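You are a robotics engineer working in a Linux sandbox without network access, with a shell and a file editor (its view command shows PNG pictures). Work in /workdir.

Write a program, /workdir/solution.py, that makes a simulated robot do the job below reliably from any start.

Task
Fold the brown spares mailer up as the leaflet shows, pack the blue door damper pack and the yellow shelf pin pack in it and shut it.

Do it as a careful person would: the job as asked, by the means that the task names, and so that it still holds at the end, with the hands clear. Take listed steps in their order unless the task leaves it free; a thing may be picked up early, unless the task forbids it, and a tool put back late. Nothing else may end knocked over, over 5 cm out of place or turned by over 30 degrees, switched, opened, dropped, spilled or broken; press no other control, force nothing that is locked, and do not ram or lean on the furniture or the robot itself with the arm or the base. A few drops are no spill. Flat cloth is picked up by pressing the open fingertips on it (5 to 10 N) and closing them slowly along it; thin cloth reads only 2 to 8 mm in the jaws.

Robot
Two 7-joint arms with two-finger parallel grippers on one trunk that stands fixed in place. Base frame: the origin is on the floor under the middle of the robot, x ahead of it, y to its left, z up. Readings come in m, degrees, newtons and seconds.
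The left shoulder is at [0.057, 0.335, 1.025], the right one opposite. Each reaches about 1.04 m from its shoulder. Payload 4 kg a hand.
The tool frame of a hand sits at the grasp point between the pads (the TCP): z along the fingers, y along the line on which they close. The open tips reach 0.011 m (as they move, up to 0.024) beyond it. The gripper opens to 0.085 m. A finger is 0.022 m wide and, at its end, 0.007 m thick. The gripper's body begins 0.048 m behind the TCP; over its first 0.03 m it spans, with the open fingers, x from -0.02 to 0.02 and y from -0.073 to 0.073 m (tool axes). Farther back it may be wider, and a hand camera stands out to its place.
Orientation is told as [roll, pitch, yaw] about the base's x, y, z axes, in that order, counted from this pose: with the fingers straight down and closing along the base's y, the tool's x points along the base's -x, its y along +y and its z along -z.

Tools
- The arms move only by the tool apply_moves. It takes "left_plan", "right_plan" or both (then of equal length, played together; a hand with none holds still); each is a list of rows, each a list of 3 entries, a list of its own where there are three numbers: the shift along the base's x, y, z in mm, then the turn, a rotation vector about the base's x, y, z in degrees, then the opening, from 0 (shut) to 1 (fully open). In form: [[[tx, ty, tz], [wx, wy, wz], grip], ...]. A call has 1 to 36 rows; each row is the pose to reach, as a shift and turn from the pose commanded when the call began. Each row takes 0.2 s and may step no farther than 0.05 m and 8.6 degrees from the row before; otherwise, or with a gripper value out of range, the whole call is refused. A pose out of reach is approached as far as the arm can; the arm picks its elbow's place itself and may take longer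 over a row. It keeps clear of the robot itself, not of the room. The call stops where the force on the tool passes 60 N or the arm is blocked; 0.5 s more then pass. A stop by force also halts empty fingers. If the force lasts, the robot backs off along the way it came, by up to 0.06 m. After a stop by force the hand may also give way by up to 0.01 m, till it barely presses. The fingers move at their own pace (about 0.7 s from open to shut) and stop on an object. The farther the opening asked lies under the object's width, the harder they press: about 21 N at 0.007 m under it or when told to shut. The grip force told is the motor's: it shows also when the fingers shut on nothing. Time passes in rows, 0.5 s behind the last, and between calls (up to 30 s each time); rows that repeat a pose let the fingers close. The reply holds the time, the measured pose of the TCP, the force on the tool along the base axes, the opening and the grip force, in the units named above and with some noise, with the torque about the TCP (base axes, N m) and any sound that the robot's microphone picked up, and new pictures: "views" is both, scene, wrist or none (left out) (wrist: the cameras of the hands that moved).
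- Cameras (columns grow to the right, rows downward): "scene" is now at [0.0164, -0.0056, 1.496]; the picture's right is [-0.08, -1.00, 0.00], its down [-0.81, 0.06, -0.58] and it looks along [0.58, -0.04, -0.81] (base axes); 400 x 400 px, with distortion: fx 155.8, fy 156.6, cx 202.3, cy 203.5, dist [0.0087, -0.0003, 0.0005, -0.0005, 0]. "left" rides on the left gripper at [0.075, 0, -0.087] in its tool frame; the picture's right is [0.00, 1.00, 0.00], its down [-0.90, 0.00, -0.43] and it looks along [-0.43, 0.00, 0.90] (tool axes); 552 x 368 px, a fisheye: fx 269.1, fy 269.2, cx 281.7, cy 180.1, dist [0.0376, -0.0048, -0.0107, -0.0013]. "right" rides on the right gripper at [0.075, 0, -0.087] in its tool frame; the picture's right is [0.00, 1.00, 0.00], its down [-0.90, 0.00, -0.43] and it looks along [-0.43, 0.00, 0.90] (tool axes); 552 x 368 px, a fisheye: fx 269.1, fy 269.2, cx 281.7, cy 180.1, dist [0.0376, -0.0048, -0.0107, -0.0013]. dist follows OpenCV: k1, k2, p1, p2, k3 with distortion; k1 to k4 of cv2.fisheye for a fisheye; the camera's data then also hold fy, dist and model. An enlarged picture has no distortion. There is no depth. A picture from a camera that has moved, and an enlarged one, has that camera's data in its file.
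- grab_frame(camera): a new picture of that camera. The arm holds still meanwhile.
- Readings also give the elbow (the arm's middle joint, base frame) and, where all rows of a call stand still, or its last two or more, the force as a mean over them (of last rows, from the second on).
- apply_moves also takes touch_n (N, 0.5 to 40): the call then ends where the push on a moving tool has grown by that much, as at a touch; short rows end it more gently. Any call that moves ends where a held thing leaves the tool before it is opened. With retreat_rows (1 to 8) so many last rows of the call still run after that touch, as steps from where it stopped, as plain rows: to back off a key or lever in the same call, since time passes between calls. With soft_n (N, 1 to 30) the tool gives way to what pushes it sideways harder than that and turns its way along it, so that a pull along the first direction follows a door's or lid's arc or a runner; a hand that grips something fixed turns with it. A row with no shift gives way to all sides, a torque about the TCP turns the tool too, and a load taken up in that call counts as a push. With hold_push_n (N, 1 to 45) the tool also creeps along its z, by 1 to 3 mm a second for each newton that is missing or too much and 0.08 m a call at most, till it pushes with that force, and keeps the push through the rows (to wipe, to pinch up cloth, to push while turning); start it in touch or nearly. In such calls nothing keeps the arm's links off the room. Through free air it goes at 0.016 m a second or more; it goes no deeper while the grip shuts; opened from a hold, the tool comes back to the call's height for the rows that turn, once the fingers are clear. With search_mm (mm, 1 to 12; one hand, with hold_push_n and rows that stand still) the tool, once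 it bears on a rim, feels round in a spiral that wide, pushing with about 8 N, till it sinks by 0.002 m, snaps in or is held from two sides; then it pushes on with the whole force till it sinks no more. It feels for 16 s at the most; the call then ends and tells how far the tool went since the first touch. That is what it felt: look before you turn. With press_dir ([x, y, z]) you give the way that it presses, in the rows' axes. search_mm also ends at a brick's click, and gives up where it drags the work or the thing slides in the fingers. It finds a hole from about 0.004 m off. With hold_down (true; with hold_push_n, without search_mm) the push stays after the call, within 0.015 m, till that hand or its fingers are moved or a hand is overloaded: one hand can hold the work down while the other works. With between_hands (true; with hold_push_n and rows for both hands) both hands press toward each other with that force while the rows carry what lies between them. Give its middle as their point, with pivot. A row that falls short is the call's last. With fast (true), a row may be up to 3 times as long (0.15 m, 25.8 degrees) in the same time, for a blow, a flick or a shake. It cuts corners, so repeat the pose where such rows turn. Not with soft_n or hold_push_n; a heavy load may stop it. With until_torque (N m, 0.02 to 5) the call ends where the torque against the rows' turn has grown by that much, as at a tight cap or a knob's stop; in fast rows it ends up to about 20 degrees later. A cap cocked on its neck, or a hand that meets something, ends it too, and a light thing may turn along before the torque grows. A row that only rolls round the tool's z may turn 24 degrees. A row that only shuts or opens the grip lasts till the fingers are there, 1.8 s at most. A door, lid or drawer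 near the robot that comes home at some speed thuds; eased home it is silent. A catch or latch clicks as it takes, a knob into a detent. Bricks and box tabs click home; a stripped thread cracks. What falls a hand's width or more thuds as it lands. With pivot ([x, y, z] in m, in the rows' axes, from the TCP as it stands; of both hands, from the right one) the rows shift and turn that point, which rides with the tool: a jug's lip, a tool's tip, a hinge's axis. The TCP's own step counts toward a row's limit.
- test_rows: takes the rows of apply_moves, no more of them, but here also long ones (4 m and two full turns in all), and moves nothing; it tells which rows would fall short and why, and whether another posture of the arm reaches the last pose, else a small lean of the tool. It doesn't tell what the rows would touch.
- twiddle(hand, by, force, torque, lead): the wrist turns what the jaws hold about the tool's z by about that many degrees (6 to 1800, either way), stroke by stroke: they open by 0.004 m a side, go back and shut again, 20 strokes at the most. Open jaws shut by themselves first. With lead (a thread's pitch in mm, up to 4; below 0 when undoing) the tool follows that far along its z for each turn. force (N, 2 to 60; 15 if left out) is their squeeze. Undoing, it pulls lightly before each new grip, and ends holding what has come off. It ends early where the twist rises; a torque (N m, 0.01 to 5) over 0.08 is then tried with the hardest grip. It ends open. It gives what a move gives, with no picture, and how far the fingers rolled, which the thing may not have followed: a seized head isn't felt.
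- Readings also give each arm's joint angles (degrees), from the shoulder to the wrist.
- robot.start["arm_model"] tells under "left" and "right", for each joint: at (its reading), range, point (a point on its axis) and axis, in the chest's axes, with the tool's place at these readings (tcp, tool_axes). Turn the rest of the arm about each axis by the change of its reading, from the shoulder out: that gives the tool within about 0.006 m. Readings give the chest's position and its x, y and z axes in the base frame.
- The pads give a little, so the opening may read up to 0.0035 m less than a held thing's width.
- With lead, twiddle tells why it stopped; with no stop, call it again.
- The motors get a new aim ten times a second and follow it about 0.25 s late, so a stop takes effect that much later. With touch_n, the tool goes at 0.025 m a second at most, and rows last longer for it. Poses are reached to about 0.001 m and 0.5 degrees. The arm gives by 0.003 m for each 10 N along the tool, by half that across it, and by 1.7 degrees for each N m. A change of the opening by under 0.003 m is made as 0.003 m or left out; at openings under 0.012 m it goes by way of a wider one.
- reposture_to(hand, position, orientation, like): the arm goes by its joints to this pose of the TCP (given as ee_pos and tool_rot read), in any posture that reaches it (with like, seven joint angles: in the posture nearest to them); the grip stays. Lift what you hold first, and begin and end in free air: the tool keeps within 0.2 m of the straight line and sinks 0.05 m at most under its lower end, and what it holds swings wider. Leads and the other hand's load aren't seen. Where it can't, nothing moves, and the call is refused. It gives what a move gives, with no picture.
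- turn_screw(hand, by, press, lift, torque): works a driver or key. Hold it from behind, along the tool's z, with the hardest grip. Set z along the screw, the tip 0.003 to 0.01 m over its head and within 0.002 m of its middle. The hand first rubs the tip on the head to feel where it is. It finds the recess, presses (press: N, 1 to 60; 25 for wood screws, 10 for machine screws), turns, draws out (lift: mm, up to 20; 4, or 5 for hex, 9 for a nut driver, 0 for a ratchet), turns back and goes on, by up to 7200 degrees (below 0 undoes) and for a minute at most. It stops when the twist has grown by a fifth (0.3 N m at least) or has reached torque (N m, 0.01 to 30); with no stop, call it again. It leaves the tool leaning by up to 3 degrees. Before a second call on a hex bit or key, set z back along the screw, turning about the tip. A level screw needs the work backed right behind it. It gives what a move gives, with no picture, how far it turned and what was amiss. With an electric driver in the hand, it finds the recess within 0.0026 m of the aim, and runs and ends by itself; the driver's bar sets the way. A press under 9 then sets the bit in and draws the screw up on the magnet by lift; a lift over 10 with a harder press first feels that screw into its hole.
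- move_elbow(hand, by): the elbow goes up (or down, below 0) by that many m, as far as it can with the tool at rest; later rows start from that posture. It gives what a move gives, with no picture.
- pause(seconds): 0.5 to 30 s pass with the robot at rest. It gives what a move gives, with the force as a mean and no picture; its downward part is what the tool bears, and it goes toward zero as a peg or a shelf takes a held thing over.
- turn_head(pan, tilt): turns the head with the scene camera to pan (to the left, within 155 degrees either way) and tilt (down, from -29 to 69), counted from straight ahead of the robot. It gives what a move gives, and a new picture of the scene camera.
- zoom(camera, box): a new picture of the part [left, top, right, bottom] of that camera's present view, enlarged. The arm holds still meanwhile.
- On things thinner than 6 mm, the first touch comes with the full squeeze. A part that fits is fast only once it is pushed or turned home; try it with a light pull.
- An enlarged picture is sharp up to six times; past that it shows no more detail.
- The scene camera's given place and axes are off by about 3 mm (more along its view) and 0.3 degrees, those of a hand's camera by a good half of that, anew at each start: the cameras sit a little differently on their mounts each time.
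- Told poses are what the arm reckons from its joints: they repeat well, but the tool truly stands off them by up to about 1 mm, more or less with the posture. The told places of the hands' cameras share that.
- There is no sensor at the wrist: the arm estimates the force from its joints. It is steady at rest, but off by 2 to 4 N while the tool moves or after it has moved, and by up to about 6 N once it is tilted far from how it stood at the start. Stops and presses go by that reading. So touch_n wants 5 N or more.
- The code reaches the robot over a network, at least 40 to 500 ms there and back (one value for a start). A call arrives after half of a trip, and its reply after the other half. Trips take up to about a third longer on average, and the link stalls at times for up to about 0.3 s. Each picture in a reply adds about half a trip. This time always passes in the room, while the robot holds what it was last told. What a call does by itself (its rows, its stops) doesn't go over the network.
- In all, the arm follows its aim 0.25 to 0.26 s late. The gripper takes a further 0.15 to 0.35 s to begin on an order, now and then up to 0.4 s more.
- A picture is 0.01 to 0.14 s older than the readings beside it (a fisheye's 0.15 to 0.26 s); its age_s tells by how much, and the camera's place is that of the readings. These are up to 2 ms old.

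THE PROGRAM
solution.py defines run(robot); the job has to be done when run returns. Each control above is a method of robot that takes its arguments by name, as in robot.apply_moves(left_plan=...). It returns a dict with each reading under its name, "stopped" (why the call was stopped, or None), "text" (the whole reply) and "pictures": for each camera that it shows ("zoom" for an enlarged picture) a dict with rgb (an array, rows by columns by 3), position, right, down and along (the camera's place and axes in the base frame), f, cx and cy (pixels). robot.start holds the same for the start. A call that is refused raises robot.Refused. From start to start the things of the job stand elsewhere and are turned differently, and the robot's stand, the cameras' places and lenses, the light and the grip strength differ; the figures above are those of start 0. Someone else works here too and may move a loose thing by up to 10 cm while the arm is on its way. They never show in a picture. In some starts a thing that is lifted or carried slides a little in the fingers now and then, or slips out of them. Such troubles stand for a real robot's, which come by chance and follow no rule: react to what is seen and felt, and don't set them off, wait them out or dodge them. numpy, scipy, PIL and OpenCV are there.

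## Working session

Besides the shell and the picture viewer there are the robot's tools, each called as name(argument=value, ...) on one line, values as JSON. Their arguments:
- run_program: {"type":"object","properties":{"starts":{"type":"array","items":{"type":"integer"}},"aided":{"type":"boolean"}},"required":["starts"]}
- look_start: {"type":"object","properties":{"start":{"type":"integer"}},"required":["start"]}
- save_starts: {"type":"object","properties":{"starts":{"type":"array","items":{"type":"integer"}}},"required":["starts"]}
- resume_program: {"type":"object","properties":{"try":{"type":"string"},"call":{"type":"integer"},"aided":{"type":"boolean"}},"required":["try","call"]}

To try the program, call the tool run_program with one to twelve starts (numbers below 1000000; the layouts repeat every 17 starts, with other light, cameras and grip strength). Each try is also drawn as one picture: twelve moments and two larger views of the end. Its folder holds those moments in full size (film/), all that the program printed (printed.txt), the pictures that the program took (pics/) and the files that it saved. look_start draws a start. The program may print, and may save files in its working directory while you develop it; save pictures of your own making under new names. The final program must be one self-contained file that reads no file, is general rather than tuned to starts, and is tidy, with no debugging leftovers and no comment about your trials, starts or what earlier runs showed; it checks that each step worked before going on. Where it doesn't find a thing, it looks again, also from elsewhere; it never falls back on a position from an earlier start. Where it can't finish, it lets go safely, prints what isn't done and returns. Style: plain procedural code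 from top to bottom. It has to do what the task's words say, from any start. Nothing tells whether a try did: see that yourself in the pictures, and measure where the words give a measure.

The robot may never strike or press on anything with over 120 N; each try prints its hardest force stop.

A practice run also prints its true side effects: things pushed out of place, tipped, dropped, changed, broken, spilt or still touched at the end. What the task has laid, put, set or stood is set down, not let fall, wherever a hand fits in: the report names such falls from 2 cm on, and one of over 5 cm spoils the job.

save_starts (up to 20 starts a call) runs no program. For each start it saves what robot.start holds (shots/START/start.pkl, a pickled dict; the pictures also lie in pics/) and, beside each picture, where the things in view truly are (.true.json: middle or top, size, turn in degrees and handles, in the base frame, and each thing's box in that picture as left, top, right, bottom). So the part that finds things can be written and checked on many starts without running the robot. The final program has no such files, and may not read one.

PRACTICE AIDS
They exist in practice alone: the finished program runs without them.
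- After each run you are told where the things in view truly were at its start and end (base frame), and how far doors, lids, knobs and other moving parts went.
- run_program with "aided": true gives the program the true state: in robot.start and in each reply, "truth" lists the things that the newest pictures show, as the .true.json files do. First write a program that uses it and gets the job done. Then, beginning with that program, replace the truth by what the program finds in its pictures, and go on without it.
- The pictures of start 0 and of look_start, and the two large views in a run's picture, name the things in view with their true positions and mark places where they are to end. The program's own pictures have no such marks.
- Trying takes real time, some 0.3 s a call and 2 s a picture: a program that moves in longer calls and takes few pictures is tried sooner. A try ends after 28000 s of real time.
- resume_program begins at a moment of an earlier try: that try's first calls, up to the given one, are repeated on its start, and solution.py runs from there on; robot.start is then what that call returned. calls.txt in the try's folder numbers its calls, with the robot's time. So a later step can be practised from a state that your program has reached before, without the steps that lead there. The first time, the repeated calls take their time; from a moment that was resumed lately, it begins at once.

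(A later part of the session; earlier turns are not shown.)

run_program(starts=[39,40,46,47,49,37,43,44], aided=true)

```text
start 39: the program ran to its end; ended at 787 s after 293 calls; force stops 0; side effects: none; picture: runs/039_start39/film.png
truly, at the start (base frame, m): brown spares mailer middle [0.511, -0.056, 0.731], turned 135.0 degrees; blue door damper pack middle [0.797, -0.145, 0.738], turned -73.0 degrees; brown spares mailer inside top [0.508, -0.059, 0.733], turned 135.0 degrees; yellow shelf pin pack middle [0.786, -0.005, 0.738], turned 80.0 degrees; mailer leaflet middle [0.55, 0.284, 0.987], turned 0.0 degrees; brown spares mailer left back ear middle [0.532, -0.197, 0.731], turned to 0.0 degrees (shut 90.0, open 0.0); brown spares mailer left lid wing middle [0.463, -0.251, 0.731], turned to 0.0 degrees (shut 90.0, open 0.0); brown spares mailer right front ear middle [0.489, 0.085, 0.731], turned to -0.0 degrees (shut 90.0, open 0.0); brown spares mailer left inner wall middle [0.644, -0.189, 0.731], turned to 0.0 degrees (shut 90.0, open 0.0); brown spares mailer left wall top middle [0.621, -0.166, 0.731], turned to 0.0 degrees (shut 90.0, open 0.0); brown spares mailer left outer wall middle [0.598, -0.143, 0.731], turned to -0.0 degrees (shut 90.0, open 0.0); brown spares mailer right wall top middle [0.4, 0.054, 0.731], turned to 0.0 degrees (shut 90.0, open 0.0); brown spares mailer right outer wall middle [0.423, 0.031, 0.731], turned to -0.0 degrees (shut 90.0, open 0.0); brown spares mailer right inner wall middle [0.377, 0.077, 0.731], turned to 0.0 degrees (shut 90.0, open 0.0); brown spares mailer front wall middle [0.571, 0.004, 0.731], turned to 0.0 degrees (shut 90.0, open 0.0); brown spares mailer back wall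 middle [0.45, -0.117, 0.731], turned to -0.0 degrees (shut 90.0, open 0.0)
truly, at the end (base frame, m): brown spares mailer middle [0.474, -0.028, 0.731], turned 1.0 degrees; blue door damper pack middle [0.427, -0.023, 0.741], turned 89.0 degrees; brown spares mailer inside top [0.474, -0.024, 0.733], turned 1.0 degrees; yellow shelf pin pack middle [0.491, -0.024, 0.741], turned 91.0 degrees; mailer leaflet middle [0.55, 0.284, 0.987], turned 0.0 degrees; brown spares mailer left wall top middle [0.383, -0.029, 0.79], turned to 90.8 degrees (shut 90.0, open 0.0); brown spares mailer back wall middle [0.473, 0.028, 0.761], turned to 91.3 degrees (shut 90.0, open 0.0); brown spares mailer left back ear middle [0.383, 0.002, 0.759], turned to 89.5 degrees (shut 90.0, open 0.0); brown spares mailer lid middle [0.474, -0.028, 0.788], turned to 91.1 degrees (shut 90.0, open 0.0); brown spares mailer left lid wing middle [0.392, -0.028, 0.767], turned to 90.2 degrees (shut 90.0, open 0.0); brown spares mailer left inner wall middle [0.387, -0.029, 0.761], turned to 88.5 degrees (shut 90.0, open 0.0); brown spares mailer left outer wall middle [0.38, -0.029, 0.761], turned to 89.5 degrees (shut 90.0, open 0.0); brown spares mailer right wall top middle [0.564, -0.027, 0.79], turned to 92.9 degrees (shut 90.0, open 0.0); brown spares mailer front wall middle [0.474, -0.085, 0.761], turned to 89.1 degrees (shut 90.0, open 0.0); brown spares mailer tuck flap middle [0.474, -0.082, 0.76], turned to 88.5 degrees (shut 90.0, open 0.0); brown spares mailer left front ear middle [0.384, -0.061, 0.76], turned to 89.5 degrees (shut 90.0, open 0.0)
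truly, parts that move: brown spares mailer left back ear turns from 90 (shut) to 0 (open) degrees: 0 at the start, -78.8 to 169.5 on the way, 89.5 at the end; brown spares mailer left lid wing turns from 90 (shut) to 0 (open) degrees: 0 at the start, 0 to 172 on the way, 90.2 at the end; brown spares mailer right front ear turns from 90 (shut) to 0 (open) degrees: -0 at the start, -78.8 to 170.4 on the way, 89.5 at the end; brown spares mailer left inner wall turns from 90 (shut) to 0 (open) degrees: 0 at the start, 0 to 109.1 on the way, 88.5 at the end; brown spares mailer left wall top turns from 90 (shut) to 0 (open) degrees: 0 at the start, -0.4 to 99.5 on the way, 90.8 at the end; brown spares mailer left outer wall turns from 90 (shut) to 0 (open) degrees: -0 at the start, -0 to 90.5 on the way, 89.5 at the end; brown spares mailer right wall top turns from 90 (shut) to 0 (open) degrees: 0 at the start, -0.4 to 99.5 on the way, 92.9 at the end; brown spares mailer right outer wall turns from 90 (shut) to 0 (open) degrees: -0 at the start, -0 to 90.4 on the way, 89.5 at the end
The mailer is folded, packed and shut.

start 40: the program ran to its end; ended at 818 s after 289 calls; force stops 0; side effects: none; picture: runs/039_start40/film.png
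truly, at the start (base frame, m): brown spares mailer middle [0.524, -0.053, 0.731], turned -95.0 degrees; blue door damper pack middle [0.915, 0.051, 0.738], turned 126.0 degrees; brown spares mailer inside top [0.527, -0.053, 0.733], turned -95.0 degrees; yellow shelf pin pack middle [0.811, 0.151, 0.738], turned -5.0 degrees; brown spares mailer right inner wall middle [0.509, -0.24, 0.731], turned to -0.0 degrees (shut 90.0, open 0.0); brown spares mailer right wall top middle [0.511, -0.208, 0.731], turned to -0.0 degrees (shut 90.0, open 0.0); brown spares mailer right back ear middle [0.599, -0.174, 0.731], turned to 0.0 degrees (shut 90.0, open 0.0); brown spares mailer right outer wall middle [0.514, -0.175, 0.731], turned to -0.0 degrees (shut 90.0, open 0.0); brown spares mailer right lid wing middle [0.686, -0.17, 0.731], turned to 0.0 degrees (shut 90.0, open 0.0); brown spares mailer right front ear middle [0.43, -0.161, 0.731], turned to -0.0 degrees (shut 90.0, open 0.0); brown spares mailer back wall middle [0.609, -0.06, 0.731], turned to -0.0 degrees (shut 90.0, open 0.0); brown spares mailer lid middle [0.693, -0.066, 0.731], turned to -0.0 degrees (shut 90.0, open 0.0); brown spares mailer front wall middle [0.438, -0.046, 0.731], turned to 0.0 degrees (shut 90.0, open 0.0); brown spares mailer tuck flap middle [0.774, -0.073, 0.731], turned to -0.0 degrees (shut 90.0, open 0.0); brown spares mailer left back ear middle [0.617, 0.055, 0.731], turned to 0.0 degrees (shut 90.0, open 0.0); brown spares mailer left outer wall middle [0.533, 0.07, 0.731], turned to -0.0 degrees (shut 90.0, open 0.0)
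truly, at the end (base frame, m): brown spares mailer middle [0.472, -0.028, 0.731], turned 0.0 degrees; brown spares mailer inside top [0.472, -0.024, 0.733], turned 0.0 degrees; brown spares mailer left wall top middle [0.381, -0.028, 0.791], turned to 89.2 degrees (shut 90.0, open 0.0); brown spares mailer back wall middle [0.472, 0.027, 0.761], turned to 91.2 degrees (shut 90.0, open 0.0); brown spares mailer lid middle [0.472, -0.028, 0.788], turned to 91.1 degrees (shut 90.0, open 0.0); brown spares mailer left lid wing middle [0.39, -0.028, 0.767], turned to 90.2 degrees (shut 90.0, open 0.0); brown spares mailer left inner wall middle [0.385, -0.028, 0.762], turned to 90.2 degrees (shut 90.0, open 0.0); brown spares mailer left outer wall middle [0.378, -0.028, 0.761], turned to 89.5 degrees (shut 90.0, open 0.0); brown spares mailer right wall top middle [0.562, -0.028, 0.791], turned to 89.5 degrees (shut 90.0, open 0.0); brown spares mailer front wall middle [0.472, -0.085, 0.761], turned to 89.2 degrees (shut 90.0, open 0.0); brown spares mailer tuck flap middle [0.472, -0.082, 0.76], turned to 88.4 degrees (shut 90.0, open 0.0); brown spares mailer left front ear middle [0.382, -0.06, 0.76], turned to 89.5 degrees (shut 90.0, open 0.0); brown spares mailer right lid wing middle [0.554, -0.028, 0.767], turned to 89.0 degrees (shut 90.0, open 0.0); brown spares mailer right inner wall middle [0.558, -0.028, 0.762], turned to 89.8 degrees (shut 90.0, open 0.0); brown spares mailer right front ear middle [0.562, -0.06, 0.76], turned to 89.5 degrees (shut 90.0, open 0.0); brown spares mailer right outer wall middle [0.565, -0.028, 0.761], turned to 89.5 degrees (shut 90.0, open 0.0)
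truly, parts that move: brown spares mailer right inner wall turns from 90 (shut) to 0 (open) degrees: -0 at the start, -0 to 106.4 on the way, 89.8 at the end; brown spares mailer right wall top turns from 90 (shut) to 0 (open) degrees: -0 at the start, -0.2 to 99.3 on the way, 89.5 at the end; brown spares mailer right back ear turns from 90 (shut) to 0 (open) degrees: 0 at the start, -78.8 to 155.3 on the way, 89.5 at the end; brown spares mailer right outer wall turns from 90 (shut) to 0 (open) degrees: -0 at the start, -0 to 90.4 on the way, 89.5 at the end; brown spares mailer right lid wing turns from 90 (shut) to 0 (open) degrees: 0 at the start, 0 to 169.4 on the way, 89 at the end; brown spares mailer right front ear turns from 90 (shut) to 0 (open) degrees: -0 at the start, -77.8 to 172 on the way, 89.5 at the end; brown spares mailer back wall turns from 90 (shut) to 0 (open) degrees: -0 at the start, -0.1 to 162.9 on the way, 91.2 at the end; brown spares mailer lid turns from 90 (shut) to 0 (open) degrees: -0 at the start, -16.8 to 91.2 on the way, 91.1 at the end
The mailer is folded, packed and shut.

start 46: the program ran to its end; ended at 844 s after 272 calls; force stops 0; side effects: none; picture: runs/039_start46/film.png
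truly, at the start (base frame, m): brown spares mailer middle [0.568, 0.017, 0.731], turned -14.0 degrees; blue door damper pack middle [0.812, -0.092, 0.738], turned 27.0 degrees; brown spares mailer inside top [0.569, 0.021, 0.733], turned -14.0 degrees; yellow shelf pin pack middle [0.82, 0.095, 0.738], turned -14.0 degrees; mailer leaflet middle [0.539, 0.387, 0.987], turned 0.0 degrees; brown spares mailer left lid wing middle [0.508, 0.208, 0.731], turned to 0.0 degrees (shut 90.0, open 0.0); brown spares mailer left back ear middle [0.477, 0.127, 0.731], turned to 0.0 degrees (shut 90.0, open 0.0); brown spares mailer lid middle [0.609, 0.183, 0.731], turned to -0.0 degrees (shut 90.0, open 0.0); brown spares mailer back wall middle [0.589, 0.101, 0.731], turned to -0.0 degrees (shut 90.0, open 0.0); brown spares mailer tuck flap middle [0.628, 0.261, 0.731], turned to -0.0 degrees (shut 90.0, open 0.0); brown spares mailer front wall middle [0.548, -0.066, 0.731], turned to 0.0 degrees (shut 90.0, open 0.0); brown spares mailer left outer wall middle [0.449, 0.046, 0.731], turned to -0.0 degrees (shut 90.0, open 0.0); brown spares mailer left wall top middle [0.417, 0.054, 0.731], turned to 0.0 degrees (shut 90.0, open 0.0); brown spares mailer left front ear middle [0.437, -0.038, 0.731], turned to -0.0 degrees (shut 90.0, open 0.0); brown spares mailer left inner wall middle [0.385, 0.062, 0.731], turned to 0.0 degrees (shut 90.0, open 0.0); brown spares mailer right front ear middle [0.66, -0.092, 0.731], turned to -0.0 degrees (shut 90.0, open 0.0)
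truly, at the end (base frame, m): brown spares mailer middle [0.474, 0.074, 0.731], turned 0.0 degrees; blue door damper pack middle [0.43, 0.08, 0.741], turned 85.0 degrees; brown spares mailer inside top [0.474, 0.078, 0.733], turned 0.0 degrees; yellow shelf pin pack middle [0.494, 0.077, 0.741], turned 91.0 degrees; mailer leaflet middle [0.539, 0.387, 0.987], turned 0.0 degrees; brown spares mailer back wall middle [0.474, 0.13, 0.761], turned to 91.2 degrees (shut 90.0, open 0.0); brown spares mailer lid middle [0.474, 0.074, 0.788], turned to 91.1 degrees (shut 90.0, open 0.0); brown spares mailer left wall top middle [0.384, 0.074, 0.791], turned to 84.9 degrees (shut 90.0, open 0.0); brown spares mailer left back ear middle [0.384, 0.105, 0.759], turned to 89.5 degrees (shut 90.0, open 0.0); brown spares mailer left lid wing middle [0.393, 0.074, 0.767], turned to 91.2 degrees (shut 90.0, open 0.0); brown spares mailer right wall top middle [0.565, 0.074, 0.791], turned to 83.8 degrees (shut 90.0, open 0.0); brown spares mailer left inner wall middle [0.388, 0.074, 0.762], turned to 94.4 degrees (shut 90.0, open 0.0); brown spares mailer left outer wall middle [0.381, 0.074, 0.761], turned to 89.5 degrees (shut 90.0, open 0.0); brown spares mailer right back ear middle [0.565, 0.105, 0.759], turned to 89.5 degrees (shut 90.0, open 0.0); brown spares mailer front wall middle [0.474, 0.017, 0.761], turned to 89.1 degrees (shut 90.0, open 0.0); brown spares mailer right lid wing middle [0.557, 0.074, 0.767], turned to 89.0 degrees (shut 90.0, open 0.0)
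truly, parts that move: brown spares mailer left lid wing turns from 90 (shut) to 0 (open) degrees: 0 at the start, 0 to 172 on the way, 91.2 at the end; brown spares mailer left back ear turns from 90 (shut) to 0 (open) degrees: 0 at the start, -78.8 to 165.8 on the way, 89.5 at the end; brown spares mailer lid turns from 90 (shut) to 0 (open) degrees: -0 at the start, -18.2 to 91.2 on the way, 91.1 at the end; brown spares mailer back wall turns from 90 (shut) to 0 (open) degrees: -0 at the start, -0 to 163.6 on the way, 91.2 at the end; brown spares mailer tuck flap turns from 90 (shut) to 0 (open) degrees: -0 at the start, -0 to 108.4 on the way, 88.4 at the end; brown spares mailer front wall turns from 90 (shut) to 0 (open) degrees: 0 at the start, 0 to 165.7 on the way, 89.1 at the end; brown spares mailer left outer wall turns from 90 (shut) to 0 (open) degrees: -0 at the start, -0 to 90.5 on the way, 89.5 at the end; brown spares mailer left wall top turns from 90 (shut) to 0 (open) degrees: 0 at the start, -0.5 to 99.1 on the way, 84.9 at the end
The mailer is folded, packed and shut.

start 47: the program ran to its end; ended at 732 s after 278 calls; force stops 0; side effects: none; picture: runs/039_start47/film.png
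truly, at the start (base frame, m): brown spares mailer middle [0.578, 0.009, 0.731], turned 10.0 degrees; blue door damper pack middle [0.873, -0.168, 0.738], turned 60.0 degrees; brown spares mailer inside top [0.578, 0.012, 0.733], turned 10.0 degrees; yellow shelf pin pack middle [0.896, 0.028, 0.738], turned 142.0 degrees; mailer leaflet middle [0.6, 0.283, 0.987], turned 0.0 degrees; brown spares mailer lid middle [0.549, 0.177, 0.731], turned to -0.0 degrees (shut 90.0, open 0.0); brown spares mailer left lid wing middle [0.447, 0.16, 0.731], turned to 0.0 degrees (shut 90.0, open 0.0); brown spares mailer tuck flap middle [0.535, 0.256, 0.731], turned to -0.0 degrees (shut 90.0, open 0.0); brown spares mailer back wall middle [0.564, 0.093, 0.731], turned to -0.0 degrees (shut 90.0, open 0.0); brown spares mailer left back ear middle [0.451, 0.072, 0.731], turned to 0.0 degrees (shut 90.0, open 0.0); brown spares mailer right lid wing middle [0.651, 0.195, 0.731], turned to 0.0 degrees (shut 90.0, open 0.0); brown spares mailer right back ear middle [0.677, 0.112, 0.731], turned to 0.0 degrees (shut 90.0, open 0.0); brown spares mailer left outer wall middle [0.457, -0.012, 0.731], turned to -0.0 degrees (shut 90.0, open 0.0); brown spares mailer left wall top middle [0.425, -0.018, 0.731], turned to 0.0 degrees (shut 90.0, open 0.0); brown spares mailer left front ear middle [0.48, -0.095, 0.731], turned to -0.0 degrees (shut 90.0, open 0.0); brown spares mailer left inner wall middle [0.393, -0.024, 0.731], turned to 0.0 degrees (shut 90.0, open 0.0)
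truly, at the end (base frame, m): brown spares mailer middle [0.484, -0.032, 0.731], turned 1.0 degrees; blue door damper pack middle [0.439, -0.029, 0.741], turned 89.0 degrees; brown spares mailer inside top [0.484, -0.028, 0.733], turned 1.0 degrees; yellow shelf pin pack middle [0.504, -0.029, 0.741], turned -89.0 degrees; brown spares mailer left wall top middle [0.394, -0.033, 0.791], turned to 83.4 degrees (shut 90.0, open 0.0); brown spares mailer left back ear middle [0.394, -0.002, 0.759], turned to 89.5 degrees (shut 90.0, open 0.0); brown spares mailer lid middle [0.484, -0.032, 0.788], turned to 91.1 degrees (shut 90.0, open 0.0); brown spares mailer back wall middle [0.483, 0.024, 0.761], turned to 91.3 degrees (shut 90.0, open 0.0); brown spares mailer left lid wing middle [0.402, -0.033, 0.767], turned to 89.2 degrees (shut 90.0, open 0.0); brown spares mailer left inner wall middle [0.398, -0.033, 0.762], turned to 95.9 degrees (shut 90.0, open 0.0); brown spares mailer left outer wall middle [0.391, -0.033, 0.761], turned to 89.6 degrees (shut 90.0, open 0.0); brown spares mailer right wall top middle [0.574, -0.031, 0.791], turned to 82.7 degrees (shut 90.0, open 0.0); brown spares mailer front wall middle [0.485, -0.089, 0.761], turned to 89.1 degrees (shut 90.0, open 0.0); brown spares mailer tuck flap middle [0.485, -0.086, 0.76], turned to 88.4 degrees (shut 90.0, open 0.0); mailer leaflet middle [0.6, 0.283, 0.987], turned 0.0 degrees; brown spares mailer left front ear middle [0.394, -0.065, 0.76], turned to 89.5 degrees (shut 90.0, open 0.0)
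truly, parts that move: brown spares mailer lid turns from 90 (shut) to 0 (open) degrees: -0 at the start, -14.8 to 91.1 on the way, 91.1 at the end; brown spares mailer left lid wing turns from 90 (shut) to 0 (open) degrees: 0 at the start, 0 to 172 on the way, 89.2 at the end; brown spares mailer tuck flap turns from 90 (shut) to 0 (open) degrees: -0 at the start, -0 to 113.9 on the way, 88.4 at the end; brown spares mailer back wall turns from 90 (shut) to 0 (open) degrees: -0 at the start, -0.1 to 161.7 on the way, 91.3 at the end; brown spares mailer left back ear turns from 90 (shut) to 0 (open) degrees: 0 at the start, -75.9 to 171.4 on the way, 89.5 at the end; brown spares mailer right lid wing turns from 90 (shut) to 0 (open) degrees: 0 at the start, 0 to 165.3 on the way, 89 at the end; brown spares mailer right back ear turns from 90 (shut) to 0 (open) degrees: 0 at the start, -75.9 to 157.7 on the way, 89.5 at the end; brown spares mailer left outer wall turns from 90 (shut) to 0 (open) degrees: -0 at the start, -0 to 90.5 on the way, 89.6 at the end
The mailer is folded, packed and shut.

start 49: the program ran to its end; ended at 857 s after 295 calls; force stops 0; side effects: none; picture: runs/039_start49/film.png
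truly, at the start (base frame, m): brown spares mailer middle [0.563, 0.05, 0.731], turned 30.0 degrees; blue door damper pack middle [0.798, -0.058, 0.738], turned 166.0 degrees; brown spares mailer inside top [0.561, 0.053, 0.733], turned 30.0 degrees; yellow shelf pin pack middle [0.842, 0.106, 0.738], turned -152.0 degrees; mailer leaflet middle [0.623, 0.333, 0.987], turned 1.0 degrees; brown spares mailer lid middle [0.478, 0.197, 0.731], turned to -0.0 degrees (shut 90.0, open 0.0); brown spares mailer tuck flap middle [0.437, 0.267, 0.731], turned to -0.0 degrees (shut 90.0, open 0.0); brown spares mailer right lid wing middle [0.567, 0.25, 0.731], turned to 0.0 degrees (shut 90.0, open 0.0); brown spares mailer back wall middle [0.52, 0.124, 0.731], turned to -0.0 degrees (shut 90.0, open 0.0); brown spares mailer left lid wing middle [0.387, 0.146, 0.731], turned to 0.0 degrees (shut 90.0, open 0.0); brown spares mailer right back ear middle [0.62, 0.181, 0.731], turned to 0.0 degrees (shut 90.0, open 0.0); brown spares mailer left back ear middle [0.421, 0.066, 0.731], turned to 0.0 degrees (shut 90.0, open 0.0); brown spares mailer left front ear middle [0.506, -0.081, 0.731], turned to -0.0 degrees (shut 90.0, open 0.0); brown spares mailer right outer wall middle [0.669, 0.111, 0.731], turned to -0.0 degrees (shut 90.0, open 0.0); brown spares mailer right wall top middle [0.698, 0.128, 0.731], turned to 0.0 degrees (shut 90.0, open 0.0); brown spares mailer left outer wall middle [0.456, -0.012, 0.731], turned to -0.0 degrees (shut 90.0, open 0.0)
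truly, at the end (base frame, m): brown spares mailer middle [0.467, 0.017, 0.731], turned 0.0 degrees; blue door damper pack middle [0.423, 0.023, 0.741], turned -95.0 degrees; brown spares mailer inside top [0.467, 0.021, 0.733], turned 0.0 degrees; yellow shelf pin pack middle [0.485, 0.022, 0.741], turned 90.0 degrees; brown spares mailer back wall middle [0.467, 0.072, 0.761], turned to 91.2 degrees (shut 90.0, open 0.0); brown spares mailer lid middle [0.467, 0.017, 0.788], turned to 91.2 degrees (shut 90.0, open 0.0); brown spares mailer left wall top middle [0.377, 0.017, 0.791], turned to 82.7 degrees (shut 90.0, open 0.0); brown spares mailer left back ear middle [0.377, 0.048, 0.759], turned to 89.5 degrees (shut 90.0, open 0.0); brown spares mailer left lid wing middle [0.385, 0.017, 0.767], turned to 90.2 degrees (shut 90.0, open 0.0); brown spares mailer right wall top middle [0.557, 0.016, 0.791], turned to 82.5 degrees (shut 90.0, open 0.0); brown spares mailer left inner wall middle [0.38, 0.017, 0.762], turned to 96.5 degrees (shut 90.0, open 0.0); brown spares mailer left outer wall middle [0.373, 0.017, 0.761], turned to 89.6 degrees (shut 90.0, open 0.0); mailer leaflet middle [0.623, 0.333, 0.987], turned 1.0 degrees; brown spares mailer front wall middle [0.466, -0.04, 0.761], turned to 89.2 degrees (shut 90.0, open 0.0); brown spares mailer tuck flap middle [0.467, -0.037, 0.76], turned to 88.4 degrees (shut 90.0, open 0.0); brown spares mailer right back ear middle [0.557, 0.047, 0.759], turned to 89.5 degrees (shut 90.0, open 0.0)
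truly, parts that move: brown spares mailer lid turns from 90 (shut) to 0 (open) degrees: -0 at the start, -15.3 to 91.2 on the way, 91.2 at the end; brown spares mailer tuck flap turns from 90 (shut) to 0 (open) degrees: -0 at the start, -0.7 to 108.4 on the way, 88.4 at the end; brown spares mailer right lid wing turns from 90 (shut) to 0 (open) degrees: 0 at the start, 0 to 166.7 on the way, 89 at the end; brown spares mailer back wall turns from 90 (shut) to 0 (open) degrees: -0 at the start, -0.1 to 162 on the way, 91.2 at the end; brown spares mailer left lid wing turns from 90 (shut) to 0 (open) degrees: 0 at the start, 0 to 172 on the way, 90.2 at the end; brown spares mailer right back ear turns from 90 (shut) to 0 (open) degrees: 0 at the start, -76.8 to 157.4 on the way, 89.5 at the end; brown spares mailer left back ear turns from 90 (shut) to 0 (open) degrees: 0 at the start, -76.8 to 166.6 on the way, 89.5 at the end; brown spares mailer left front ear turns from 90 (shut) to 0 (open) degrees: -0 at the start, -78.8 to 164.5 on the way, 89.5 at the end
Backing off: the yellow pack is not in the fingers
The mailer is folded, packed and shut.

start 37: the program ran to its end; ended at 776 s after 275 calls; force stops 0; side effects: none; picture: runs/039_start37/film.png
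truly, at the start (base frame, m): brown spares mailer middle [0.582, -0.048, 0.731], turned -16.0 degrees; blue door damper pack middle [0.83, 0.078, 0.738], turned -4.0 degrees; brown spares mailer inside top [0.583, -0.044, 0.733], turned -16.0 degrees; yellow shelf pin pack middle [0.82, -0.178, 0.738], turned 151.0 degrees; mailer leaflet middle [0.55, 0.233, 0.987], turned 0.0 degrees; brown spares mailer front wall middle [0.559, -0.131, 0.731], turned to 0.0 degrees (shut 90.0, open 0.0); brown spares mailer left front ear middle [0.449, -0.099, 0.731], turned to -0.0 degrees (shut 90.0, open 0.0); brown spares mailer right front ear middle [0.67, -0.16, 0.731], turned to -0.0 degrees (shut 90.0, open 0.0); brown spares mailer left lid wing middle [0.528, 0.145, 0.731], turned to 0.0 degrees (shut 90.0, open 0.0); brown spares mailer left back ear middle [0.494, 0.064, 0.731], turned to 0.0 degrees (shut 90.0, open 0.0); brown spares mailer left outer wall middle [0.464, -0.015, 0.731], turned to -0.0 degrees (shut 90.0, open 0.0); brown spares mailer left wall top middle [0.432, -0.006, 0.731], turned to 0.0 degrees (shut 90.0, open 0.0); brown spares mailer left inner wall middle [0.401, 0.003, 0.731], turned to 0.0 degrees (shut 90.0, open 0.0); brown spares mailer right outer wall middle [0.701, -0.081, 0.731], turned to -0.0 degrees (shut 90.0, open 0.0); brown spares mailer lid middle [0.628, 0.116, 0.731], turned to -0.0 degrees (shut 90.0, open 0.0); brown spares mailer right wall top middle [0.732, -0.09, 0.731], turned to 0.0 degrees (shut 90.0, open 0.0)
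truly, at the end (base frame, m): brown spares mailer middle [0.481, -0.086, 0.731], turned 0.0 degrees; blue door damper pack middle [0.436, -0.083, 0.741], turned 87.0 degrees; brown spares mailer inside top [0.481, -0.082, 0.733], turned 0.0 degrees; brown spares mailer left wall top middle [0.391, -0.087, 0.79], turned to 92.4 degrees (shut 90.0, open 0.0); brown spares mailer lid middle [0.481, -0.086, 0.788], turned to 91.1 degrees (shut 90.0, open 0.0); brown spares mailer left back ear middle [0.391, -0.056, 0.759], turned to 89.5 degrees (shut 90.0, open 0.0); brown spares mailer left lid wing middle [0.399, -0.086, 0.767], turned to 90.3 degrees (shut 90.0, open 0.0); brown spares mailer left outer wall middle [0.388, -0.087, 0.761], turned to 89.5 degrees (shut 90.0, open 0.0); brown spares mailer left inner wall middle [0.395, -0.087, 0.761], turned to 86.9 degrees (shut 90.0, open 0.0); brown spares mailer right wall top middle [0.572, -0.085, 0.79], turned to 91.0 degrees (shut 90.0, open 0.0); brown spares mailer back wall middle [0.481, -0.03, 0.761], turned to 91.3 degrees (shut 90.0, open 0.0); mailer leaflet middle [0.55, 0.233, 0.987], turned 0.0 degrees; brown spares mailer front wall middle [0.482, -0.143, 0.761], turned to 89.1 degrees (shut 90.0, open 0.0); brown spares mailer tuck flap middle [0.482, -0.14, 0.76], turned to 88.4 degrees (shut 90.0, open 0.0); brown spares mailer right lid wing middle [0.564, -0.085, 0.767], turned to 89.0 degrees (shut 90.0, open 0.0); brown spares mailer left front ear middle [0.392, -0.119, 0.76], turned to 89.5 degrees (shut 90.0, open 0.0)
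truly, parts that move: brown spares mailer front wall turns from 90 (shut) to 0 (open) degrees: 0 at the start, 0 to 165.8 on the way, 89.1 at the end; brown spares mailer left front ear turns from 90 (shut) to 0 (open) degrees: -0 at the start, -78.8 to 163.7 on the way, 89.5 at the end; brown spares mailer right front ear turns from 90 (shut) to 0 (open) degrees: -0 at the start, -78.8 to 172 on the way, 89.5 at the end; brown spares mailer left lid wing turns from 90 (shut) to 0 (open) degrees: 0 at the start, 0 to 172 on the way, 90.3 at the end; brown spares mailer left back ear turns from 90 (shut) to 0 (open) degrees: 0 at the start, -77 to 168.8 on the way, 89.5 at the end; brown spares mailer left outer wall turns from 90 (shut) to 0 (open) degrees: -0 at the start, -0 to 90.5 on the way, 89.5 at the end; brown spares mailer left wall top turns from 90 (shut) to 0 (open) degrees: 0 at the start, -0.4 to 99.4 on the way, 92.4 at the end; brown spares mailer left inner wall turns from 90 (shut) to 0 (open) degrees: 0 at the start, 0 to 108.7 on the way, 86.9 at the end
The mailer is folded, packed and shut.

start 43: the program ran to its end; ended at 826 s after 293 calls; force stops 0; side effects: none; picture: runs/039_start43/film.png
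truly, at the start (base frame, m): brown spares mailer middle [0.606, 0.016, 0.731], turned 73.0 degrees; blue door damper pack middle [0.826, -0.081, 0.738], turned 34.0 degrees; brown spares mailer inside top [0.603, 0.017, 0.733], turned 73.0 degrees; yellow shelf pin pack middle [0.908, 0.029, 0.738], turned -155.0 degrees; mailer leaflet middle [0.65, 0.383, 0.987], turned 0.0 degrees; brown spares mailer left inner wall middle [0.551, -0.164, 0.731], turned to -0.0 degrees (shut 90.0, open 0.0); brown spares mailer right back ear middle [0.559, 0.151, 0.731], turned to 0.0 degrees (shut 90.0, open 0.0); brown spares mailer right inner wall middle [0.662, 0.196, 0.731], turned to 0.0 degrees (shut 90.0, open 0.0); brown spares mailer left wall top middle [0.561, -0.133, 0.731], turned to -0.0 degrees (shut 90.0, open 0.0); brown spares mailer right lid wing middle [0.473, 0.165, 0.731], turned to 0.0 degrees (shut 90.0, open 0.0); brown spares mailer right wall top middle [0.652, 0.165, 0.731], turned to 0.0 degrees (shut 90.0, open 0.0); brown spares mailer left outer wall middle [0.57, -0.101, 0.731], turned to -0.0 degrees (shut 90.0, open 0.0); brown spares mailer left back ear middle [0.492, -0.069, 0.731], turned to 0.0 degrees (shut 90.0, open 0.0); brown spares mailer right outer wall middle [0.643, 0.134, 0.731], turned to -0.0 degrees (shut 90.0, open 0.0); brown spares mailer left front ear middle [0.654, -0.118, 0.731], turned to -0.0 degrees (shut 90.0, open 0.0); brown spares mailer left lid wing middle [0.412, -0.033, 0.731], turned to 0.0 degrees (shut 90.0, open 0.0)
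truly, at the end (base frame, m): brown spares mailer middle [0.478, 0.079, 0.731], turned 0.0 degrees; blue door damper pack middle [0.433, 0.085, 0.741], turned 86.0 degrees; brown spares mailer inside top [0.478, 0.083, 0.733], turned 0.0 degrees; brown spares mailer back wall middle [0.478, 0.135, 0.761], turned to 91.2 degrees (shut 90.0, open 0.0); brown spares mailer lid middle [0.478, 0.08, 0.788], turned to 91.1 degrees (shut 90.0, open 0.0); brown spares mailer left wall top middle [0.388, 0.079, 0.79], turned to 91.6 degrees (shut 90.0, open 0.0); brown spares mailer left back ear middle [0.388, 0.11, 0.759], turned to 89.5 degrees (shut 90.0, open 0.0); brown spares mailer left lid wing middle [0.396, 0.079, 0.767], turned to 90.9 degrees (shut 90.0, open 0.0); brown spares mailer right wall top middle [0.568, 0.08, 0.79], turned to 92.8 degrees (shut 90.0, open 0.0); brown spares mailer left inner wall middle [0.392, 0.079, 0.761], turned to 87.7 degrees (shut 90.0, open 0.0); brown spares mailer left outer wall middle [0.385, 0.079, 0.761], turned to 89.5 degrees (shut 90.0, open 0.0); mailer leaflet middle [0.65, 0.383, 0.987], turned 0.0 degrees; brown spares mailer right back ear middle [0.568, 0.111, 0.759], turned to 89.5 degrees (shut 90.0, open 0.0); brown spares mailer front wall middle [0.479, 0.023, 0.761], turned to 89.2 degrees (shut 90.0, open 0.0); brown spares mailer tuck flap middle [0.478, 0.026, 0.76], turned to 88.4 degrees (shut 90.0, open 0.0); brown spares mailer right lid wing middle [0.56, 0.08, 0.767], turned to 89.0 degrees (shut 90.0, open 0.0)
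truly, parts that move: brown spares mailer left inner wall turns from 90 (shut) to 0 (open) degrees: -0 at the start, -0 to 108.1 on the way, 87.7 at the end; brown spares mailer right back ear turns from 90 (shut) to 0 (open) degrees: 0 at the start, -78.8 to 157 on the way, 89.5 at the end; brown spares mailer right inner wall turns from 90 (shut) to 0 (open) degrees: 0 at the start, 0 to 108.5 on the way, 86.5 at the end; brown spares mailer left wall top turns from 90 (shut) to 0 (open) degrees: -0 at the start, -0.3 to 99.3 on the way, 91.6 at the end; brown spares mailer right lid wing turns from 90 (shut) to 0 (open) degrees: 0 at the start, 0 to 168.8 on the way, 89 at the end; brown spares mailer right wall top turns from 90 (shut) to 0 (open) degrees: 0 at the start, -0.4 to 99.5 on the way, 92.8 at the end; brown spares mailer left outer wall turns from 90 (shut) to 0 (open) degrees: -0 at the start, -0 to 90.5 on the way, 89.5 at the end; brown spares mailer left back ear turns from 90 (shut) to 0 (open) degrees: 0 at the start, -78.8 to 172 on the way, 89.5 at the end
The mailer is folded, packed and shut.

start 44: the program ran to its end; ended at 813 s after 271 calls; force stops 0; side effects: none; picture: runs/039_start44/film.png
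truly, at the start (base frame, m): brown spares mailer middle [0.556, -0.113, 0.731], turned -2.0 degrees; blue door damper pack middle [0.831, -0.01, 0.738], turned -137.0 degrees; brown spares mailer inside top [0.556, -0.109, 0.733], turned -2.0 degrees; yellow shelf pin pack middle [0.851, 0.165, 0.738], turned -55.0 degrees; mailer leaflet middle [0.55, 0.334, 0.987], turned 0.0 degrees; brown spares mailer tuck flap middle [0.566, 0.138, 0.731], turned to -0.0 degrees (shut 90.0, open 0.0); brown spares mailer left lid wing middle [0.459, 0.063, 0.731], turned to 0.0 degrees (shut 90.0, open 0.0); brown spares mailer lid middle [0.563, 0.058, 0.731], turned to -0.0 degrees (shut 90.0, open 0.0); brown spares mailer front wall middle [0.552, -0.198, 0.731], turned to -0.0 degrees (shut 90.0, open 0.0); brown spares mailer left front ear middle [0.438, -0.193, 0.731], turned to -0.0 degrees (shut 90.0, open 0.0); brown spares mailer right lid wing middle [0.666, 0.054, 0.731], turned to 0.0 degrees (shut 90.0, open 0.0); brown spares mailer right front ear middle [0.667, -0.202, 0.731], turned to -0.0 degrees (shut 90.0, open 0.0); brown spares mailer back wall middle [0.559, -0.027, 0.731], turned to -0.0 degrees (shut 90.0, open 0.0); brown spares mailer left back ear middle [0.444, -0.024, 0.731], turned to 0.0 degrees (shut 90.0, open 0.0); brown spares mailer left outer wall middle [0.433, -0.108, 0.731], turned to -0.0 degrees (shut 90.0, open 0.0); brown spares mailer left wall top middle [0.4, -0.107, 0.731], turned to 0.0 degrees (shut 90.0, open 0.0)
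truly, at the end (base frame, m): brown spares mailer middle [0.485, 0.021, 0.731], turned 0.0 degrees; blue door damper pack middle [0.441, 0.025, 0.741], turned -94.0 degrees; brown spares mailer inside top [0.485, 0.025, 0.733], turned 0.0 degrees; yellow shelf pin pack middle [0.506, 0.023, 0.741], turned 90.0 degrees; mailer leaflet middle [0.55, 0.334, 0.987], turned 0.0 degrees; brown spares mailer back wall middle [0.486, 0.076, 0.761], turned to 91.3 degrees (shut 90.0, open 0.0); brown spares mailer left wall top middle [0.395, 0.021, 0.79], turned to 91.5 degrees (shut 90.0, open 0.0); brown spares mailer lid middle [0.485, 0.021, 0.788], turned to 91.1 degrees (shut 90.0, open 0.0); brown spares mailer left back ear middle [0.395, 0.052, 0.759], turned to 89.5 degrees (shut 90.0, open 0.0); brown spares mailer left lid wing middle [0.404, 0.021, 0.767], turned to 90.6 degrees (shut 90.0, open 0.0); brown spares mailer left inner wall middle [0.399, 0.021, 0.761], turned to 87.8 degrees (shut 90.0, open 0.0); brown spares mailer left outer wall middle [0.392, 0.021, 0.761], turned to 89.5 degrees (shut 90.0, open 0.0); brown spares mailer right wall top middle [0.576, 0.02, 0.79], turned to 92.7 degrees (shut 90.0, open 0.0); brown spares mailer front wall middle [0.485, -0.036, 0.761], turned to 89.2 degrees (shut 90.0, open 0.0); brown spares mailer tuck flap middle [0.485, -0.033, 0.76], turned to 88.4 degrees (shut 90.0, open 0.0); brown spares mailer right lid wing middle [0.568, 0.021, 0.767], turned to 89.0 degrees (shut 90.0, open 0.0)
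truly, parts that move: brown spares mailer tuck flap turns from 90 (shut) to 0 (open) degrees: -0 at the start, -0.3 to 110.3 on the way, 88.4 at the end; brown spares mailer left lid wing turns from 90 (shut) to 0 (open) degrees: 0 at the start, 0 to 172 on the way, 90.6 at the end; brown spares mailer lid turns from 90 (shut) to 0 (open) degrees: -0 at the start, -16.5 to 91.2 on the way, 91.1 at the end; brown spares mailer front wall turns from 90 (shut) to 0 (open) degrees: -0 at the start, -0 to 165.7 on the way, 89.2 at the end; brown spares mailer left front ear turns from 90 (shut) to 0 (open) degrees: -0 at the start, -78.8 to 163.8 on the way, 89.5 at the end; brown spares mailer right lid wing turns from 90 (shut) to 0 (open) degrees: 0 at the start, 0 to 168.2 on the way, 89 at the end; brown spares mailer right front ear turns from 90 (shut) to 0 (open) degrees: -0 at the start, -78.8 to 167.6 on the way, 89.5 at the end; brown spares mailer back wall turns from 90 (shut) to 0 (open) degrees: -0 at the start, -0 to 162.7 on the way, 91.3 at the end
The mailer is folded, packed and shut.
```

```bash
cd /workdir; cp main.py main_039.py; for r in runs/039_*; do echo $r $(grep -oE "heard[^.;]*" $r/log.txt | sort | uniq -c | tr '\n' ';') $(grep -oE " y=\([^)]*\)" $r/log.txt | tail -1) $(grep -oE " b=\([^)]*\)" $r/log.txt | tail -1) $(grep -E "table" $r/looks.txt | cut -d' ' -f3-); grep -E "STOP|reach|refus|unwind" $r/log.txt | grep -vE "calibrate|roll_side.*left the tool|put_in r\[-?1[789] [345] " | cut -c1-200;  awk '{for(i=1;i<=NF;i++) if($i ~ /^q[0-9]/){q=substr($i,2); if(q<0.6) print}}' $r/looks.txt | cut -c1-170; done; echo; grep -E "press_home" runs/039_start49/log.txt | head -14 | cut -c1-130; echo; grep -E "press_home" runs/039_start44/log.txt | head -14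 | cut -c1-130
```

```text
runs/039_start37 2 heard: click, click; y=([500,-81,741],-89,0) b=([436,-83,741],87,0) table 729.6 edge -303 ahead 538 offset [0. 1.2 2.1] true edge -297
runs/039_start39 2 heard: click, click; y=([491,-24,741],91,0) b=([427,-23,741],89,0) table 729.6 edge -247 ahead 517 offset [ 0.9 -1.2 -0.9] true edge -246
runs/039_start40 2 heard: click, click; y=([490,-23,741],90,0) b=([427,-26,741],-93,0) table 729.3 edge -247 ahead 527 offset [ 0.5 -0.8 -1. ] true edge -246
50 135 raise_wall r[-20 -41 40] F[0 1 -1] w85 FW=116 LFE=-43 LIW=-6 LOW=-4 LWT=-7 RFE=-44 M=([517,-173,735],3,1) STOP stopped in row 3 (right hand): the held thing left the tool; the commanded pose is
runs/039_start43 2 heard: click, click; y=([497,85,741],-89,0) b=([433,85,741],86,0) table 731.0 edge -140 ahead 537 offset [1.6 0.6 0.6] true edge -147
runs/039_start44 2 heard: click, click; y=([506,23,741],90,0) b=([441,25,741],-94,0) table 729.5 edge -197 ahead 545 offset [ 1.6 0.8 -4.2] true edge -196
runs/039_start46 2 heard: click, click; y=([494,77,741],91,0) b=([430,80,741],85,0) table 729.0 edge -146 ahead 527 offset [-0.9 0.1 -2.8] true edge -143
63 196 raise_wall r[21 41 39] F[0 0 -1] w83 BW=121 LBE=-45 lid=-6 RBE=-45 STOP stopped in row 3 (right hand): the held thing left the tool; the commanded pose is now the measured one
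110 360 look/unwind l[-211 -50 200] F[0 0 1] w34 r[299 -49 336] F[-1 0 -1] w0  
runs/039_start47 2 heard: click, click; y=([504,-29,741],-89,0) b=([439,-29,741],89,0) table 729.9 edge -249 ahead 545 offset [ 2.1 -2.1 1.2] true edge -247
runs/039_start49 2 heard: click, click; y=([485,22,741],90,0) b=([423,23,741],-95,0) table 731.0 edge -202 ahead 513 offset [0.9 0.3 0.4] true edge -197
258 746 pack_up/put_in r[181 -67 35] F[1 1 0] w37 y=([652,-34,738],-21,0) STOP stopped in row 12 (right hand): the held thing left the tool; the commanded pose is now the measured one
270 776 pack_up/look l[-36 141 200] F[0 2 1] w13 r[258 -111 177] F[1 -1 2] w9  right hand out of reach, approached as far as the arm can: row 3 (row 3: joint 4 at its end (1 is at the shoulder); short

131 389 roll_side/press_home r[91 -25 11] F[0 1 2] w14 RIW=99 RWT=80 
132 391 roll_side/press_home r[91 30 24] F[1 -1 1] w14 M=([503,-54,732],-90,0) heard: click, click
133 394 roll_side/press_home r[92 30 24] F[3 2 0] w10 RIW=100 RWT=81 
134 396 roll_side/press_home r[92 30 23] F[6 -7 32] w10 M=([503,-54,731],-90,0) 
135 398 roll_side/press_home r[92 31 23] F[7 -9 38] w10 RIW=99 
136 399 roll_side/press_home r[92 31 23] F[ 8 -11 44] w10  
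137 400 roll_side/press_home r[92 31 23] F[ 8 -13 49] w10 RIW=98 RWT=82 
138 402 roll_side/press_home r[92 31 23] F[4 -4 10] w10  
139 403 roll_side/press_home r[92 32 17] F[1 1 2] w30 RIW=97 M=([503,-54,732],-90,0) 
140 406 roll_side/press_home r[91 -40 131] F[1 1 -2] w30  
167 471 roll_side/press_home r[-92 -25 10] F[0 -2 2] w14 LIW=101 LWT=79 M=([502,-54,732],90,0) 
168 474 roll_side/press_home r[-91 30 24] F[2 0 -1] w14 LIW=100 LWT=80 
169 477 roll_side/press_home r[-91 30 23] F[0 -3 -1] w10 LWT=81 heard: click, click
170 479 roll_side/press_home r[-92 31 23] F[-4 7 33] w10 M=([502,-54,731],90,0) 

120 369 roll_side/press_home r[91 -25 12] F[0 1 0] w14 RIW=100 RWT=79 M=([501,-48,732],-90,0) 
121 372 roll_side/press_home r[91 30 25] F[1 -1 -1] w14 RIW=99 RWT=80 M=([501,-49,732],-90,0) 
122 374 roll_side/press_home r[93 30 25] F[2 -1 0] w10 RIW=100 RWT=81 M=([502,-49,732],-90,0) heard: click, click
123 376 roll_side/press_home r[92 30 23] F[ 7 -10 31] w10 RIW=99 M=([502,-48,731],-90,0) 
124 378 roll_side/press_home r[92 31 20] F[6 -8 32] w10 RWT=82 
125 380 roll_side/press_home r[93 32 18] F[7 -8 33] w10 RIW=98 RWT=83 
126 381 roll_side/press_home r[93 32 18] F[7 -8 39] w10 RIW=95 RWT=86 
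127 382 roll_side/press_home r[92 32 18] F[8 -9 44] w10 RIW=91 RWT=89 
128 384 roll_side/press_home r[92 32 17] F[ 9 -10 50] w10 RIW=87 RWT=94 
129 386 roll_side/press_home r[92 32 17] F[2 3 1] w10 RIW=86 
130 387 roll_side/press_home r[92 30 17] F[-1 0 0] w30 RWT=93 M=([502,-48,732],-90,0) 
131 390 roll_side/press_home r[92 -41 130] F[0 -1 -1] w30 M=([502,-49,732],-90,0) 
159 464 roll_side/press_home r[-92 -25 10] F[1 1 -1] w14 LIW=100 LWT=79 M=([503,-49,732],90,0) 
160 467 roll_side/press_home r[-92 30 24] F[0 -1 1] w14 LIW=99 LWT=80 
```

```bash
cd /workdir && grep -nE "put_in|back_off|draw_near" runs/039_start49/log.txt | sed -n '14,40p' | cut -d: -f2- | cut -c1-200; grep yellow runs/039_start49/looks.txt | cut -c1-130
```

```text
246 706 pack_up/draw_near r[378 86 25] F[-3 -3 9] w8 y=([843,106,738],-152,0) 
247 709 pack_up/draw_near r[264 51 21] F[4 0 10] w8 y=([727,69,738],-152,0) 
248 711 pack_up/draw_near r[245 41 92] F[2 -1 0] w8 y=([723,68,738],-151,0) 
253 731 pack_up/put_in r[252 43 186] F[1 0 2] w68  
254 733 pack_up/put_in r[258 48 30] F[0 0 2] w68  
255 735 pack_up/put_in r[258 48 6] F[2 -1 2] w68  
256 737 pack_up/put_in r[257 47 11] F[-1 -1 -1] w45 y=([724,67,739],-152,0) 
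257 743 pack_up/put_in r[206 -29 35] F[2 -1 1] w45 y=([669,-12,766],39,33) 
258 746 pack_up/put_in r[181 -67 35] F[1 1 0] w37 y=([652,-34,738],-21,0) STOP stopped in row 12 (right hand): the held thing left the tool; the commanded pose is now the measured one
259 748 pack_up/back_off l[-36 141 200] F[2 2 2] w13 r[181 -67 35] F[1 1 -1] w50  
260 750 pack_up/back_off l[-36 141 271] F[0 1 0] w13 r[178 -87 104] F[2 0 0] w50  
261 752 pack_up/back_off l[-36 140 260] F[1 1 2] w13 r[140 -104 259] F[-1 -1 3] w50  
266 769 pack_up/draw_near r[186 -53 34] F[-1 -1 1] w9  
267 771 pack_up/draw_near r[186 -53 17] F[-4 -2 15] w9  
268 773 pack_up/draw_near r[261 -110 18] F[-1 0 13] w8 y=([727,-90,738],-21,0) 
269 775 pack_up/draw_near r[259 -111 92] F[1 0 -2] w9 y=([726,-91,738],-21,0) 
275 795 pack_up/put_in r[260 -110 30] F[1 0 3] w68  
276 797 pack_up/put_in r[260 -111 6] F[2 -1 0] w68  
277 799 pack_up/put_in r[258 -109 11] F[2 0 -1] w45 y=([726,-91,739],-22,0) 
278 805 pack_up/put_in r[198 -97 35] F[2 1 -1] w45 y=([661,-79,767],174,25) 
279 810 pack_up/put_in r[18 -7 82] F[2 1 -1] w45 y=([483,12,816],90,0) 
280 814 pack_up/put_in r[19 5 8] F[0 0 0] w45 y=([483,24,742],90,0) 
281 816 pack_up/put_in r[19 4 8] F[-1 0 0] w54 b=([421,24,741],-95,0) y=([483,24,741],90,0) 
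282 817 pack_up/put_in r[19 -3 52] F[1 2 -1] w54  
283 820 pack_up/put_in r[ 0 -59 262] F[-2 1 0] w46  
6 24s #2 survey/survey/scan_for_packs yellow m1.3 [842 104  28  46] [ 0.2 -2.1  0.4]
228 648s #24 _run_module_as_main/pack_up/look_f yellow m1.6 [841 105 208  46] [-1.4 -1.3 -0.5]
244 698s #26 _run_module_as_main/pack_up/look_f yellow m1.1 [841 105  28  46] [-0.6 -1.1  0.2]
252 725s #28 _run_module_as_main/pack_up/look_f yellow m0.4 [722  67  28  46] [-0.8 -0.9 -0.9]
263 755s #29 pack_up/is_packed/<genexpr> yellow m2.9 [647 -34 159  46] [-5.4 -0.  -0.1]
263 755s #29 pack_up/is_packed/<genexpr> yellow m4.8 [636 -36 -19  46] [-16.5  -1.5   2.2]
265 763s #30 _run_module_as_main/pack_up/look_f yellow m0.3 [651 -34 158  46] [-1.2 -0.4 -0.8]
274 789s #32 _run_module_as_main/pack_up/look_f yellow m0.5 [725 -91 158  46] [-1.1 -0.5 -0.7]
285 821s #33 pack_up/is_packed/<genexpr> yellow m0.7 [482  23  92  46] [-0.6 -0.7  2.2]
285 821s #33 pack_up/is_packed/<genexpr> yellow m1.7 [481  20  91  46] [-1.6 -4.5  1.3]
```

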